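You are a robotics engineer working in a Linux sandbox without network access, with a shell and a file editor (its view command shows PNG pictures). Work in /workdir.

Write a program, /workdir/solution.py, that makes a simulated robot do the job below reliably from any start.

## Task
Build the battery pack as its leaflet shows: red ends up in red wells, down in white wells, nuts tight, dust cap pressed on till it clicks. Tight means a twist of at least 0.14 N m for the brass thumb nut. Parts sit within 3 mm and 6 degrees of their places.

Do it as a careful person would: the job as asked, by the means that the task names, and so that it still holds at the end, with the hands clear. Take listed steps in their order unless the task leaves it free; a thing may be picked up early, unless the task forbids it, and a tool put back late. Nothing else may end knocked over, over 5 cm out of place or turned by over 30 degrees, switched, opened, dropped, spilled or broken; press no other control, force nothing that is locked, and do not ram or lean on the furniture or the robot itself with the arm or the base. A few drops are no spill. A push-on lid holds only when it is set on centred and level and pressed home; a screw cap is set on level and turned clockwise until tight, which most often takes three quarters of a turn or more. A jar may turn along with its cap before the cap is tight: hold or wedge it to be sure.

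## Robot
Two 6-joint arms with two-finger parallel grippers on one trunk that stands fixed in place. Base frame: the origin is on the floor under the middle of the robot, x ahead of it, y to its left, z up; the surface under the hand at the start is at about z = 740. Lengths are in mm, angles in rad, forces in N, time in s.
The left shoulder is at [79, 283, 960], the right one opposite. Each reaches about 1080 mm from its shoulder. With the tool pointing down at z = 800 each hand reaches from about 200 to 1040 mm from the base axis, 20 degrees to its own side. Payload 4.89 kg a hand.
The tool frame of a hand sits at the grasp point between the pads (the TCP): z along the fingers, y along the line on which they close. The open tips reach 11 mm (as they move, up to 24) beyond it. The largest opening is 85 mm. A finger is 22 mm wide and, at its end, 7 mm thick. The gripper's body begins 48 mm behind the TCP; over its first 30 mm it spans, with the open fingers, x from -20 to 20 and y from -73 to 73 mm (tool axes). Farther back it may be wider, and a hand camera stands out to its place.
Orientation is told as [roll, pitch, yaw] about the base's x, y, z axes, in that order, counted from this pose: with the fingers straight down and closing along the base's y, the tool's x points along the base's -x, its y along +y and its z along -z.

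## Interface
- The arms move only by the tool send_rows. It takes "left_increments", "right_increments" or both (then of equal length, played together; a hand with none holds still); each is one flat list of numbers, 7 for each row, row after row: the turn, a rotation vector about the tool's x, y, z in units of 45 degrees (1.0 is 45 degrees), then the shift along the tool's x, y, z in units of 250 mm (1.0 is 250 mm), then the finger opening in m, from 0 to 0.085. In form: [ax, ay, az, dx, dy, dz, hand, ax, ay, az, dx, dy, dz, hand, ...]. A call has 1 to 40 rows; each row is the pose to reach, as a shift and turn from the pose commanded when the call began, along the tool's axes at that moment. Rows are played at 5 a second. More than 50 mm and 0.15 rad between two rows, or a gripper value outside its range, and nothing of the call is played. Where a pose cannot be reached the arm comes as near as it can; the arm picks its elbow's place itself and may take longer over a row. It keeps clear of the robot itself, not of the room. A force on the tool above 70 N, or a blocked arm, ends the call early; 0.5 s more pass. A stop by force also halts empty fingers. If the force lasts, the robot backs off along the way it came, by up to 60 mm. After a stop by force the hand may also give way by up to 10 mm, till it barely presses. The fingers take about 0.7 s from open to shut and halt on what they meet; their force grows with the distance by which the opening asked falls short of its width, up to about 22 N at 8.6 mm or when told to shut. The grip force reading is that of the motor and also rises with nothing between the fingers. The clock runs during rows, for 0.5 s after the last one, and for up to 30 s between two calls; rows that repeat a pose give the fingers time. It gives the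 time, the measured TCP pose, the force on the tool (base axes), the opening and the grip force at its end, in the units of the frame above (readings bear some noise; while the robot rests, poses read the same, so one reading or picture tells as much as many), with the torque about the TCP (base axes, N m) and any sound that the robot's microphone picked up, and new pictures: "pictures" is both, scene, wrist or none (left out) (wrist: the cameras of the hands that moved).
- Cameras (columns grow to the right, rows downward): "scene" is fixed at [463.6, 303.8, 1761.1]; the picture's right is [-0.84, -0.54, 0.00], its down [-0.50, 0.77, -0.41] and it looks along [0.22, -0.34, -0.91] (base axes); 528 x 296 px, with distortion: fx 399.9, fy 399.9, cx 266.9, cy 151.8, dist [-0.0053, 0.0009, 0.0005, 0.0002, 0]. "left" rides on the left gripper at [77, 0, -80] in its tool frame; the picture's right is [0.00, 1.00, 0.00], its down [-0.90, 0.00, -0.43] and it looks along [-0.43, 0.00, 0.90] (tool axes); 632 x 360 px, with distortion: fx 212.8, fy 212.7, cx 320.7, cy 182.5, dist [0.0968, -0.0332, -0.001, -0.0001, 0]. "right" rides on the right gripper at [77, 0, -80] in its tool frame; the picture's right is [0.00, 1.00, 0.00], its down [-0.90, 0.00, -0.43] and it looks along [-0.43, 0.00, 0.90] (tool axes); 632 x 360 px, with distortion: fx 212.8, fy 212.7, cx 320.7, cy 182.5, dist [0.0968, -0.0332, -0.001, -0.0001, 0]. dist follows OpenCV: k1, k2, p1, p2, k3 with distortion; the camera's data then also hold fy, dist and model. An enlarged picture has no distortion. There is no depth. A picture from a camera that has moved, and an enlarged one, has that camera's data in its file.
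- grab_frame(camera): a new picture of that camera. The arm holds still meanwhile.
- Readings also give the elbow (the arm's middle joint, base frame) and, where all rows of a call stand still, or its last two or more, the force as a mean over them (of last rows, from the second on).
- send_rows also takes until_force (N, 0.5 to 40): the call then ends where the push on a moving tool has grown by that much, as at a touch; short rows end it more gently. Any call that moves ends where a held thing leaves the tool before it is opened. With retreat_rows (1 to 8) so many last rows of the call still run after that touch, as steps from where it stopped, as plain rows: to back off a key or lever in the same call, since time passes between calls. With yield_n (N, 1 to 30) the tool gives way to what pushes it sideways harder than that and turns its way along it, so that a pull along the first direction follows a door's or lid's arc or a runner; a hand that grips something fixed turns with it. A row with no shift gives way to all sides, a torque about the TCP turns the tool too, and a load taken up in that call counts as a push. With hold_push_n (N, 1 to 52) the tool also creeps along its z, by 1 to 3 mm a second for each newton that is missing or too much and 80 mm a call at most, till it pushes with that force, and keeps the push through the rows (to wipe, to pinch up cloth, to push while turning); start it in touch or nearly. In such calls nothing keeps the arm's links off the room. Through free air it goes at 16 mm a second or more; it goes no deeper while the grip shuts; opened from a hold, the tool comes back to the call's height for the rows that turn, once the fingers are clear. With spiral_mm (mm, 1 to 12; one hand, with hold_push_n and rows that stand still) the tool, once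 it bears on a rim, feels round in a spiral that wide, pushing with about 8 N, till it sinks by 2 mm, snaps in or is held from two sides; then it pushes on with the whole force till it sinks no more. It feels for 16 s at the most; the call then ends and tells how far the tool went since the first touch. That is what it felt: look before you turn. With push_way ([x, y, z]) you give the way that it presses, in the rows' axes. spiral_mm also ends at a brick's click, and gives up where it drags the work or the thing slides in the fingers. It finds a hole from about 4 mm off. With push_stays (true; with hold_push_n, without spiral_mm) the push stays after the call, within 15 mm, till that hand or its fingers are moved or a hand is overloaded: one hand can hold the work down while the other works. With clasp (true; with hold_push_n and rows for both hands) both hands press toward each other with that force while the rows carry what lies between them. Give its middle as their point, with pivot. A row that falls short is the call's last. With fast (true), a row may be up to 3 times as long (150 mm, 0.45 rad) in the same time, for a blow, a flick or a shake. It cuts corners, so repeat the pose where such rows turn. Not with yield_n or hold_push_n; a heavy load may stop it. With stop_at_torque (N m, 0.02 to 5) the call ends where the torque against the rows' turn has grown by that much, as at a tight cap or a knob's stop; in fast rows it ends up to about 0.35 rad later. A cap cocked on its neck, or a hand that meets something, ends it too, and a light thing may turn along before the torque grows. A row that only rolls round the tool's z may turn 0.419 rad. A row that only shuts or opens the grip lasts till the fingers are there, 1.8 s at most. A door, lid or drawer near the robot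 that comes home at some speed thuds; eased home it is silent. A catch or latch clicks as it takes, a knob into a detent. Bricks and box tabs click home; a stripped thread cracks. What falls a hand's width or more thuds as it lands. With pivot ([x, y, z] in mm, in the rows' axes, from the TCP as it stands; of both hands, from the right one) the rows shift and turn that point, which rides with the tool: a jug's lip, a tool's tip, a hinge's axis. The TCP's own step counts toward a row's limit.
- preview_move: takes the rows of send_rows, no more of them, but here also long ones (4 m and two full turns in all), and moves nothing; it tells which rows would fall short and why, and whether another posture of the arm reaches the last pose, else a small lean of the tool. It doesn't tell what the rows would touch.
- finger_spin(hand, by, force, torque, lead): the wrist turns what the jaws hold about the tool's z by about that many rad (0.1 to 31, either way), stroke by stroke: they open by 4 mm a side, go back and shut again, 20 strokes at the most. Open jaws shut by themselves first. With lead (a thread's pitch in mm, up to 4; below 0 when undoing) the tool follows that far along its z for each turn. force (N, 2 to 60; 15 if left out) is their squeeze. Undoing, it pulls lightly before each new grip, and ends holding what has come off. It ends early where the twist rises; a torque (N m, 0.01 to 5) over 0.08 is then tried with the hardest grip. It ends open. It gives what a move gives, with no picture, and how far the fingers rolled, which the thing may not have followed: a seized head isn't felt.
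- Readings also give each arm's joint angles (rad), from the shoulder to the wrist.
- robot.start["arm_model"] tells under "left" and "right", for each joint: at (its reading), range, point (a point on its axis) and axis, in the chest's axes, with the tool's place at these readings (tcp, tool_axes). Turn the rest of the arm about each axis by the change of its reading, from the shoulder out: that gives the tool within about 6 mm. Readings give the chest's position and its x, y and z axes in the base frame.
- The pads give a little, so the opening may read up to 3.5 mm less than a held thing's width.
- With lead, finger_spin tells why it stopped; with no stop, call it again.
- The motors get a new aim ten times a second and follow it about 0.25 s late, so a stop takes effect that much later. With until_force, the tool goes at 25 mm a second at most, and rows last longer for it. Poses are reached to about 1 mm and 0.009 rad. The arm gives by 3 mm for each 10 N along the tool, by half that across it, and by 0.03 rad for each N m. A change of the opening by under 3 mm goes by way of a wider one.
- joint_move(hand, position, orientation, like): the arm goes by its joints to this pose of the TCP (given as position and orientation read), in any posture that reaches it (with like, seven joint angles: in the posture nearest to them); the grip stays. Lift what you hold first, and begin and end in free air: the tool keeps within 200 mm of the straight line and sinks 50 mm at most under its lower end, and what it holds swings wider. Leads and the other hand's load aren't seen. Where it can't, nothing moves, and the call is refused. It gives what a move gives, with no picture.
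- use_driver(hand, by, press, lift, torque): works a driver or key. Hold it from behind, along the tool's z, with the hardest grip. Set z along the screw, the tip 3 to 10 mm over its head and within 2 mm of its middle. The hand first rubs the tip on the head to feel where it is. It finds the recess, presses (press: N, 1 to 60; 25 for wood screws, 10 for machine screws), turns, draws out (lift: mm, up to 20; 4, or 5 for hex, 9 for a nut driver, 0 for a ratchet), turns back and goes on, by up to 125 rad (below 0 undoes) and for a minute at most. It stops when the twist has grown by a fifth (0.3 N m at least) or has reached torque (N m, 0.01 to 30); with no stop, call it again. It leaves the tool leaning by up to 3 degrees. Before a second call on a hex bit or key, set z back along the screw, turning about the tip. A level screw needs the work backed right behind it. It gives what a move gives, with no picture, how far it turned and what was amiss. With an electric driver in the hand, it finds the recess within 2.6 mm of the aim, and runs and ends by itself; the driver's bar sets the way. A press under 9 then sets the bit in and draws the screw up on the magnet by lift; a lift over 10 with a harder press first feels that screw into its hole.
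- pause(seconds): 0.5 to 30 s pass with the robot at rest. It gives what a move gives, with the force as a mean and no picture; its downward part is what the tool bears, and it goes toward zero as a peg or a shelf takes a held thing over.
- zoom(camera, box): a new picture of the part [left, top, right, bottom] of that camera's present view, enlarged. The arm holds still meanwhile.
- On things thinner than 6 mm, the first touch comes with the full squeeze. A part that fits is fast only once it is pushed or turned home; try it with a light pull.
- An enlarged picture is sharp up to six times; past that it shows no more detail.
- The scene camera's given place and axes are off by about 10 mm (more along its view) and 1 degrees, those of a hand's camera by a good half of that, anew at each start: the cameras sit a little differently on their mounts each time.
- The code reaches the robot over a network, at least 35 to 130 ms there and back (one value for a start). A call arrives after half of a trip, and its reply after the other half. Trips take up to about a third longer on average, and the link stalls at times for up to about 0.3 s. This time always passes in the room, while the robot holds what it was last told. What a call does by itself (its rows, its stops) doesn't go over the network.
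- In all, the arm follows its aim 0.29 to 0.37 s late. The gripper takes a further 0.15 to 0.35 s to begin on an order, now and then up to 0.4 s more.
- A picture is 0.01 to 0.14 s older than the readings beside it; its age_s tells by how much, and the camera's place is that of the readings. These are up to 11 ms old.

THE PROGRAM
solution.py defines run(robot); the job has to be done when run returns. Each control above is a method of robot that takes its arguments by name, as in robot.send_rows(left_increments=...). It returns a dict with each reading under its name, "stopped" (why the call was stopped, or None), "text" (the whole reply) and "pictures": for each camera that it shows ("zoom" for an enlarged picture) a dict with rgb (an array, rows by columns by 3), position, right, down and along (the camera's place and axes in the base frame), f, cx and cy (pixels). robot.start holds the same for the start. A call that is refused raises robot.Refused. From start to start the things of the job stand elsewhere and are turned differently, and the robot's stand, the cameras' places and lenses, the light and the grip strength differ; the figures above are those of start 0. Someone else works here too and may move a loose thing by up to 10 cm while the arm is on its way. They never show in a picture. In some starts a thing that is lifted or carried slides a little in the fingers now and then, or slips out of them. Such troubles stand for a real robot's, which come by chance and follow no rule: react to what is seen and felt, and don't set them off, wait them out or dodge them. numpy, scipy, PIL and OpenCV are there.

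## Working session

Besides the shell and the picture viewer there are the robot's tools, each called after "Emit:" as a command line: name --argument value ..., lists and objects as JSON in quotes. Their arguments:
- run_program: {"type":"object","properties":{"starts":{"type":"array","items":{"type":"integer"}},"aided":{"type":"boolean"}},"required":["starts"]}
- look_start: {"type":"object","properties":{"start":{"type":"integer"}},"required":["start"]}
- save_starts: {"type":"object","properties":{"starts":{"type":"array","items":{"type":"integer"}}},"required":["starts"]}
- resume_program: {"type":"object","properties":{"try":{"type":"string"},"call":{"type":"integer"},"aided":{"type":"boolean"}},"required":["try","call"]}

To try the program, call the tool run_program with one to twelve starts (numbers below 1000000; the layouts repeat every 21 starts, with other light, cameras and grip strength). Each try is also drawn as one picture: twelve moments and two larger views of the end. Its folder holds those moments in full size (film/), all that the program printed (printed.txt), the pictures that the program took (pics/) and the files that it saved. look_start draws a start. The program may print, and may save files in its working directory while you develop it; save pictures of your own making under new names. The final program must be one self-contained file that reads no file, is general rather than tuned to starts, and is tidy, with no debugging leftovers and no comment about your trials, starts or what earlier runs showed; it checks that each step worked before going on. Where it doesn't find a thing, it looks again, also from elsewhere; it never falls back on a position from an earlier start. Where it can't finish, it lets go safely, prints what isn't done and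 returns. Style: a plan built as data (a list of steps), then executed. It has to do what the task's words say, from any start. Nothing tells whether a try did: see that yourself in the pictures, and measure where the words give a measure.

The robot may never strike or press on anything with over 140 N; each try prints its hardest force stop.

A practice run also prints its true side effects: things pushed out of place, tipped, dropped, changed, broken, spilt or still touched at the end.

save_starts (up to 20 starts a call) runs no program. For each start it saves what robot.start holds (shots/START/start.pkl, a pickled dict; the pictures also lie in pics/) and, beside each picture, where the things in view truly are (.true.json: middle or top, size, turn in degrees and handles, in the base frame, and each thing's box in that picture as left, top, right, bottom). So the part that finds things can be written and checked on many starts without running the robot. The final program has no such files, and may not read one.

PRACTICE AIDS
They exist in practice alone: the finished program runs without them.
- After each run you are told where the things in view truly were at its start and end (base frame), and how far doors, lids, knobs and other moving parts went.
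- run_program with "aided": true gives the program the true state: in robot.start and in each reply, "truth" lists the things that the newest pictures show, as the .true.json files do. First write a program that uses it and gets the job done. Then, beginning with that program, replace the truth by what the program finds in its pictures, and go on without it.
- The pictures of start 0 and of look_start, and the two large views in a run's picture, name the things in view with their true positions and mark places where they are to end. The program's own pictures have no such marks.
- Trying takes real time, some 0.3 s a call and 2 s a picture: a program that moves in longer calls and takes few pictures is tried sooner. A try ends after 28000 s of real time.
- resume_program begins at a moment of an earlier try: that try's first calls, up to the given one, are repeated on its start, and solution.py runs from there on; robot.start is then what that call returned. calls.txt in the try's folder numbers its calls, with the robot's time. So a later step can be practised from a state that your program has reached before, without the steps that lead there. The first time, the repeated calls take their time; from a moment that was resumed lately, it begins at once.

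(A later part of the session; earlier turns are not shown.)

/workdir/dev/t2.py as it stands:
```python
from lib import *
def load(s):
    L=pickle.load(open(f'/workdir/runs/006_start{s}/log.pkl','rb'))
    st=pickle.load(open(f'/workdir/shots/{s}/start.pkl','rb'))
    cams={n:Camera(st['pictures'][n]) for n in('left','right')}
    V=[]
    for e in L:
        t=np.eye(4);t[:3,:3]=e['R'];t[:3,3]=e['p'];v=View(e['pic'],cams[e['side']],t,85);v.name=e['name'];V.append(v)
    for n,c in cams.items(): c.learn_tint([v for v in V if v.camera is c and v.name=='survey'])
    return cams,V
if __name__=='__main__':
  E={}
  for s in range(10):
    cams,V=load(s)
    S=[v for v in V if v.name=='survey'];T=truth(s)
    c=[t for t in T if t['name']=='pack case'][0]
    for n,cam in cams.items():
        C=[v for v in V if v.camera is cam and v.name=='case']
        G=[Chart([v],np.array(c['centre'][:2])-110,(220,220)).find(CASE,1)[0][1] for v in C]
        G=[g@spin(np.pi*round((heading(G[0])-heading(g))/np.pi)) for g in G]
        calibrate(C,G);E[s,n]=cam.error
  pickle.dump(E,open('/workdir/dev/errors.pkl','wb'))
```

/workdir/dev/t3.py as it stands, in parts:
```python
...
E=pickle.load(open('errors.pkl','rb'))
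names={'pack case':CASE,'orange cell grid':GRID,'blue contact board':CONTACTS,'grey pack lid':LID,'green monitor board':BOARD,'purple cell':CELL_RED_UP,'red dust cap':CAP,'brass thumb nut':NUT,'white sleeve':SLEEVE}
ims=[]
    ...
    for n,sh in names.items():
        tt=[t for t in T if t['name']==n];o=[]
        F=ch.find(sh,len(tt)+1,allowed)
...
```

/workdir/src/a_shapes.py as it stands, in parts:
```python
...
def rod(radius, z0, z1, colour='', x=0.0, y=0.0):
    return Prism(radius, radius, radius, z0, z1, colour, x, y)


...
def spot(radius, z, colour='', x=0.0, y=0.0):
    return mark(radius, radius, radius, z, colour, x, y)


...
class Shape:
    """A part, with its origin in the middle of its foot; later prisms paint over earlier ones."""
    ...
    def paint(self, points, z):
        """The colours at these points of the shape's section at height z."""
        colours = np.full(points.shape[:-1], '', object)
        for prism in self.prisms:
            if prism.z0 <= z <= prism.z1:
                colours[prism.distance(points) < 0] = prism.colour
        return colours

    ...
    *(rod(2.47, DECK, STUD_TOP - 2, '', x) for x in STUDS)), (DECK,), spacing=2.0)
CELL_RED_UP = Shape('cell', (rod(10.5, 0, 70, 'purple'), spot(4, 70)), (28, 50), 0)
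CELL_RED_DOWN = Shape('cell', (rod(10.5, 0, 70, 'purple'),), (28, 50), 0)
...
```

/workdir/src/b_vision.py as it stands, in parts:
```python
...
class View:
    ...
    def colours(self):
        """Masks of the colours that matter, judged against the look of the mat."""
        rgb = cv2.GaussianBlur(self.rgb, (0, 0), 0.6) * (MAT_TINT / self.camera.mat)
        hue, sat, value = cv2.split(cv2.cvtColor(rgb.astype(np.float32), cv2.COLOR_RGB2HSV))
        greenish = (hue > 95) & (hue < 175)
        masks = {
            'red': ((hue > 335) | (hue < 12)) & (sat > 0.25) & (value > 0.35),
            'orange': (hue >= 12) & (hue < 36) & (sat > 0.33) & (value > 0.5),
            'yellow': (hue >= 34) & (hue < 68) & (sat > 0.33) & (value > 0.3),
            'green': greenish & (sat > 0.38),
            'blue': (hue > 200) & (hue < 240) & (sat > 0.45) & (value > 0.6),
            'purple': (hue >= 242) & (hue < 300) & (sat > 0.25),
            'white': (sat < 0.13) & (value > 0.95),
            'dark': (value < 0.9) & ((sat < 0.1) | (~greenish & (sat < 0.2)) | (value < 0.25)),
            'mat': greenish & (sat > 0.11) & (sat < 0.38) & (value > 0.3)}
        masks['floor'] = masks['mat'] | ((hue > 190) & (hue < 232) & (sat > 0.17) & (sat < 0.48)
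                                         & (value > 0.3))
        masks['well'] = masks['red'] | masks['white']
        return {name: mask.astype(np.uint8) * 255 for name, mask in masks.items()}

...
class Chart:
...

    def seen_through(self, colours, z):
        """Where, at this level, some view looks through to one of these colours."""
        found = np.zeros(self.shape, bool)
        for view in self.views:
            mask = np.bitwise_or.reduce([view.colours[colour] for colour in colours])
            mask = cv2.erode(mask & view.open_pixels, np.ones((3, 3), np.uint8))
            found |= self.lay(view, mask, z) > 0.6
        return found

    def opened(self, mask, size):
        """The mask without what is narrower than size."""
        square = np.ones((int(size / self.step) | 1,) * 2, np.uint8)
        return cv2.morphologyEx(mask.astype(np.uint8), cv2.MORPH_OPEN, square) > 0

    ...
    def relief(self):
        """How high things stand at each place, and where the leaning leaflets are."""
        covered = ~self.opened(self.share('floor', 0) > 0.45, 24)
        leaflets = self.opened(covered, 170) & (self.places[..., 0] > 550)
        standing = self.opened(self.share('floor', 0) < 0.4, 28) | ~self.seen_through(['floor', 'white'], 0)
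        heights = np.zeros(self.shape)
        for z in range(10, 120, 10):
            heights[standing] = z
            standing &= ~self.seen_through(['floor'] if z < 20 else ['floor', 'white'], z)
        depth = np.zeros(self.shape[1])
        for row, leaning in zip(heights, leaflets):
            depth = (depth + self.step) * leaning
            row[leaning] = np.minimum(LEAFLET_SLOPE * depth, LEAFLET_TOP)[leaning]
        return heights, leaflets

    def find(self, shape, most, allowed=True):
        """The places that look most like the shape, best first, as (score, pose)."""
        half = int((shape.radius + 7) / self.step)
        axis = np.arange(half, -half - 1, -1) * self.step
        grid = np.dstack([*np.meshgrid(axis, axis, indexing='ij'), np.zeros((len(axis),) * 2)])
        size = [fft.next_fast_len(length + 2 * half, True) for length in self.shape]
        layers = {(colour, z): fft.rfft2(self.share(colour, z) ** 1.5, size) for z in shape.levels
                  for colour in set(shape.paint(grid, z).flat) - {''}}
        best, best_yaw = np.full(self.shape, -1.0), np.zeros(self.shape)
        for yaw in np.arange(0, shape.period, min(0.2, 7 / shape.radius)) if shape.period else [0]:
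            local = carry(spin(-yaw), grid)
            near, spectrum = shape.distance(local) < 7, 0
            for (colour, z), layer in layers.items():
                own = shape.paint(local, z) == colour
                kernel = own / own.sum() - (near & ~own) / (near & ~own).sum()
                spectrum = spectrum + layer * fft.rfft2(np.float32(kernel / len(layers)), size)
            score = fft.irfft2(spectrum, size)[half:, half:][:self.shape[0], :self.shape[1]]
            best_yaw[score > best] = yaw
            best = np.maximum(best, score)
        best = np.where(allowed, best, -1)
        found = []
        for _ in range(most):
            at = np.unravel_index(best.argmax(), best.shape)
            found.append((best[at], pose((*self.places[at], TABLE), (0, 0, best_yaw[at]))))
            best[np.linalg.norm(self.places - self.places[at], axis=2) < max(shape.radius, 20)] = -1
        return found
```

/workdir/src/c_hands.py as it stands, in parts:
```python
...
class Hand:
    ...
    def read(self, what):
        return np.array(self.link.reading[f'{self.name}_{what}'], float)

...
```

View /workdir/v/a.png

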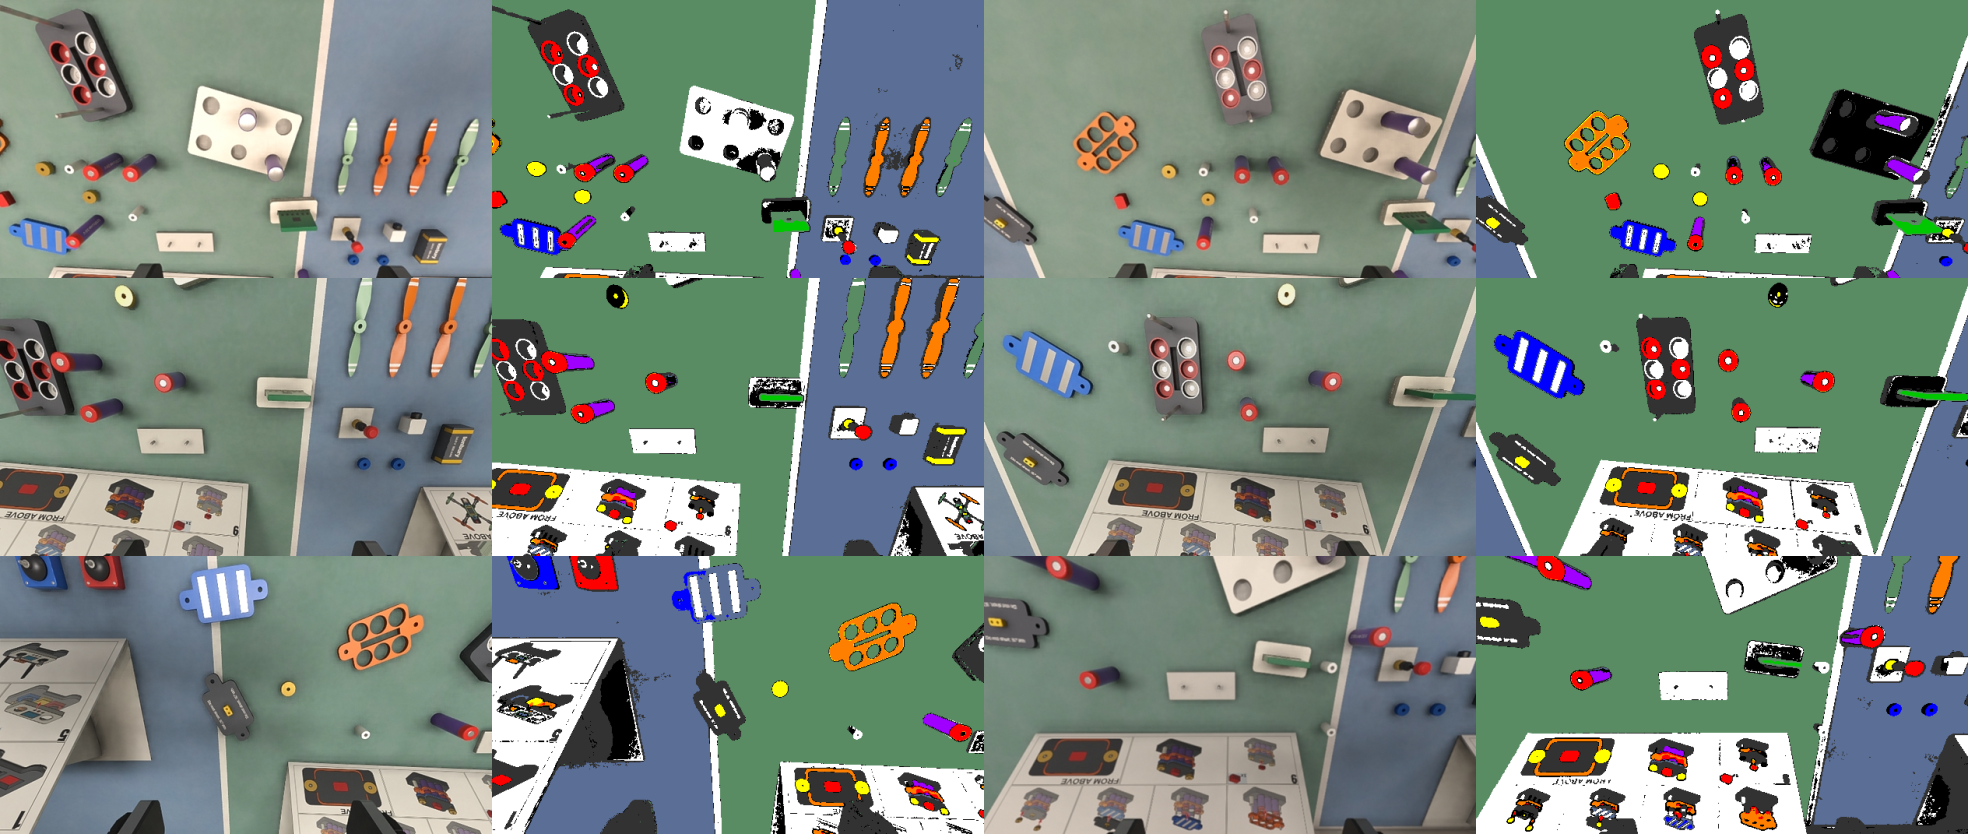

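```bash
cd /workdir && python3 - <<'E'
p='/workdir/src/b_vision.py'
s=open(p).read()
a=s.index("        masks = {\n            'red'")
b=s.index("        return {name: mask.astype")
s=s[:a]+'''        bluish = (hue > 190) & (hue < 236)
        masks = {
            'red': ((hue > 335) | (hue < 12)) & (sat > 0.25) & (value > 0.35),
            'orange': (hue >= 12) & (hue < 36) & (sat > 0.33) & (value > 0.5),
            'yellow': (hue < 70) & (((hue >= 34) & (sat > 0.33) & (value > 0.3))
                                    | ((hue > 44) & (sat > 0.17) & (value > 1.4))),
            'green': greenish & (sat > 0.38),
            'blue': bluish & (sat > 0.25) & (sat + value / 2 > 1.03) & (value > 0.6),
            'purple': (hue >= 238) & (hue < 320) & (sat > 0.18),
            'white': (sat < 0.15) & (value > 0.95),
            'pale': (sat < 0.25) & (value > 0.8),
            'dark': (value < 0.9) & ((sat < 0.1) | (~greenish & (sat < 0.2)) | (value < 0.25)),
            'mat': greenish & (sat > 0.11) & (sat < 0.38) & (value > 0.3)}
        masks['floor'] = masks['mat'] | (bluish & (sat > 0.17) & (value > 0.3) & ~masks['blue'])
        masks['well'] = masks['red'] | masks['white']
'''+s[b:]
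s=s.replace('''        standing = self.opened(self.share('floor', 0) < 0.4, 28) | ~self.seen_through(['floor', 'white'], 0)
''','''        standing = self.opened(self.share('floor', 0) < 0.4, 28)
        standing |= ~self.seen_through(['floor', 'pale'], 0)
''').replace("else ['floor', 'white'], z)","else ['floor', 'pale'], z)")
s=s.replace('''        layers = {(colour, z): fft.rfft2(self.share(colour, z) ** 1.5, size) for z in shape.levels
                  for colour in set(shape.paint(grid, z).flat) - {''}}
''','''        layers = {(colour, z): fft.rfft2(self.patches(colour, z, 3 * shape.radius + 45), size)
                  for z in shape.levels for colour in set(shape.paint(grid, z).flat) - {''}}
''')
s=s.replace('''    def seen_through(self''','''    def patches(self, colour, z, length):
        """Where the views agree on a colour, without the tape and other lines of this length."""
        share, line = self.share(colour, z), np.ones((int(length / self.step) | 1, 1), np.uint8)
        lines = np.maximum(*(cv2.morphologyEx(share, cv2.MORPH_OPEN, k) for k in (line, line.T)))
        return (share - lines) ** 1.5

    def seen_through(self''')
open(p,'w').write(s)
p='/workdir/src/a_shapes.py'
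s=open(p).read()
a=s.index("CELL_RED_UP =");b=s.index("BOARD =")
s=s[:a]+'''CELL_RED_UP = Shape('cell', (rod(10.5, 0, 70, 'purple'), spot(10.5, 70, 'red'), spot(4, 70)),
                    (25, 50, 70), 0)
CELL_RED_DOWN = Shape('cell', (rod(10.5, 0, 70, 'purple'), spot(10.5, 70, 'white')), (25, 50, 70), 0)
'''+s[b:]
open(p,'w').write(s)
E
cd dev && python3 - <<'E'
s=open('t3.py').read()
s=s.replace("'purple cell':CELL_RED_UP,","'purple cell':CELL_RED_UP,'purple cell ':CELL_RED_DOWN,").replace("if t['name']==n]","if t['name']==n.strip() and (t['tilt']>90)==n.endswith(' ')]")
open('t3.py','w').write(s)
E
python3 t3.py 5 0 1 2 3 4 6 7 8 9 | sed 's/relief.*\] *case/case/'
```

```text
5 case 0.56/1/1 0.26/214 | grid 0.56/0/2 0.20/59 |board 0.79/2/1 0.10/58 |lid 0.77/2/4 0.48/130 |board 0.34/4/-3 0.19/28 |cell 0.47/0 0.41/1 0.41/3 0.38/2 0.29/142 |cell 0.43/1 0.20/2 0.10/161 |t cap 0.80/1/1 0.12/304 |b nut 0.81/2 0.77/1 0.10/87 |leeve 0.55/2 0.54/3 0.41/172[516 116] |3.0
0 case 0.54/2/-2 0.26/297 | grid 0.69/2/-1 0.20/60 |board 0.78/2/1 0.10/57 |lid 0.81/1/2 0.48/285 |board 0.29/3/-3 0.15/27 |cell 0.48/3 0.44/2 0.40/1 0.40/1 0.20/177 |cell 0.30/1 0.19/2 0.09/210 |t cap 0.79/1/1 0.18/380 |b nut 0.80/2 0.52/1 0.02/170 |leeve 0.54/2 0.45/1 0.26/211[852 302] |2.9
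1 case 0.49/1/-2 0.26/222 | grid 0.76/2/1 0.21/62 |board 0.75/2/4 0.10/60 |lid 0.79/1/-0 0.48/251 |board 0.36/3/1 0.21/25 |cell 0.47/3 0.43/1 0.41/1 0.40/1 0.25/122 |cell 0.35/1 0.26/2 0.14/593 |t cap 0.79/0/8 0.08/380 |b nut 0.79/2 0.75/2 0.01/126 |leeve 0.49/1 0.47/2 0.38/56[846 282] |2.7
2 case 0.55/1/2 0.29/281 | grid 0.69/2/-1 0.21/59 |board 0.79/1/-1 0.10/78 |lid 0.80/1/3 0.48/321 |board 0.26/4/-4 0.16/28 |cell 0.48/2 0.47/1 0.44/1 0.41/1 0.22/157 |cell 0.27/3 0.26/1 0.09/469 |t cap 0.81/0/-6 0.27/730 |b nut 0.83/1 0.77/1 0.02/109 |leeve 0.52/1 0.45/0 0.26/144[706 170] |2.7
3 case 0.51/1/-0 0.28/163 | grid 0.71/1/3 0.21/62 |board 0.74/1/-2 0.10/57 |lid 0.81/1/2 0.48/319 |board 0.28/2/4 0.16/30 |cell 0.42/1 0.37/1 0.36/0 0.33/1 0.31/125 |cell 0.34/1 0.33/2 0.10/121 |t cap 0.82/1/-6 0.22/645 |b nut 0.77/1 0.75/2 0.04/214 |leeve 0.63/1 0.62/1 0.33/67[724 284] |2.7
4 case 0.52/1/-2 0.27/279 | grid 0.71/1/-3 0.21/62 |board 0.78/0/-3 0.10/60 |lid 0.79/1/-2 0.31/448 |board 0.42/1/3 0.21/27 |cell 0.44/0 0.43/1 0.42/1 0.41/1 0.15/205 |cell 0.21/3 0.17/4 0.11/50 |t cap 0.81/1/1 0.05/566 |b nut 0.46/2 0.45/1 0.02/88 |leeve 0.50/1 0.43/1 0.35/227[502 348] |2.6
6 case 0.54/1/-1 0.26/211 | grid 0.73/2/-0 0.21/61 |board 0.83/1/-0 0.11/57 |lid 0.81/1/1 0.48/245 |board 0.30/3/-7 0.14/26 |cell 0.43/3 0.43/2 0.39/2 0.36/1 0.23/59 |cell 0.36/0 0.26/0 0.12/273 |t cap 0.78/1/-3 0.12/223 |b nut 0.81/2 0.75/3 0.06/175 |leeve 0.53/1 0.41/1 0.30/301[866 290] |2.7
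7 case 0.58/1/3 0.27/206 | grid 0.76/1/0 0.21/60 |board 0.74/1/-2 0.10/60 |lid 0.80/1/-1 0.48/153 |board 0.28/4/4 0.15/24 |cell 0.43/1 0.43/0 0.42/1 0.33/1 0.26/110 |cell 0.35/3 0.26/1 0.08/139 |t cap 0.77/0/4 0.12/298 |b nut 0.80/1 0.79/1 0.01/239 |leeve 0.59/1 0.50/1 0.24/121[826 182] |2.8
8 case 0.54/1/3 0.28/176 | grid 0.68/1/3 0.21/60 |board 0.75/1/3 0.10/79 |lid 0.68/1/-0 0.48/314 |board 0.30/11/-1 0.27/20 |cell 0.47/2 0.41/1 0.38/1 0.27/167 0.17/18 |cell 0.26/5 0.17/219 0.16/48 |t cap 0.78/1/2 0.28/233 |b nut 0.80/2 0.78/1 0.03/136 |leeve 0.52/0 0.45/1 0.42/233[832 356] |2.8
9 case 0.61/1/0 0.27/170 | grid 0.54/4/-2 0.20/62 |board 0.76/1/-2 0.10/61 |lid 0.77/2/-2 0.48/134 |board 0.24/1/-3 0.13/25 |cell 0.46/2 0.43/3 0.41/1 0.41/1 0.29/110 |cell 0.37/1 0.28/2 0.08/47 |t cap 0.82/2/2 0.05/595 |b nut 0.84/1 0.79/4 0.08/296 |leeve 0.54/1 0.39/198[546 194] 0.35/209[582  98] |2.7
```

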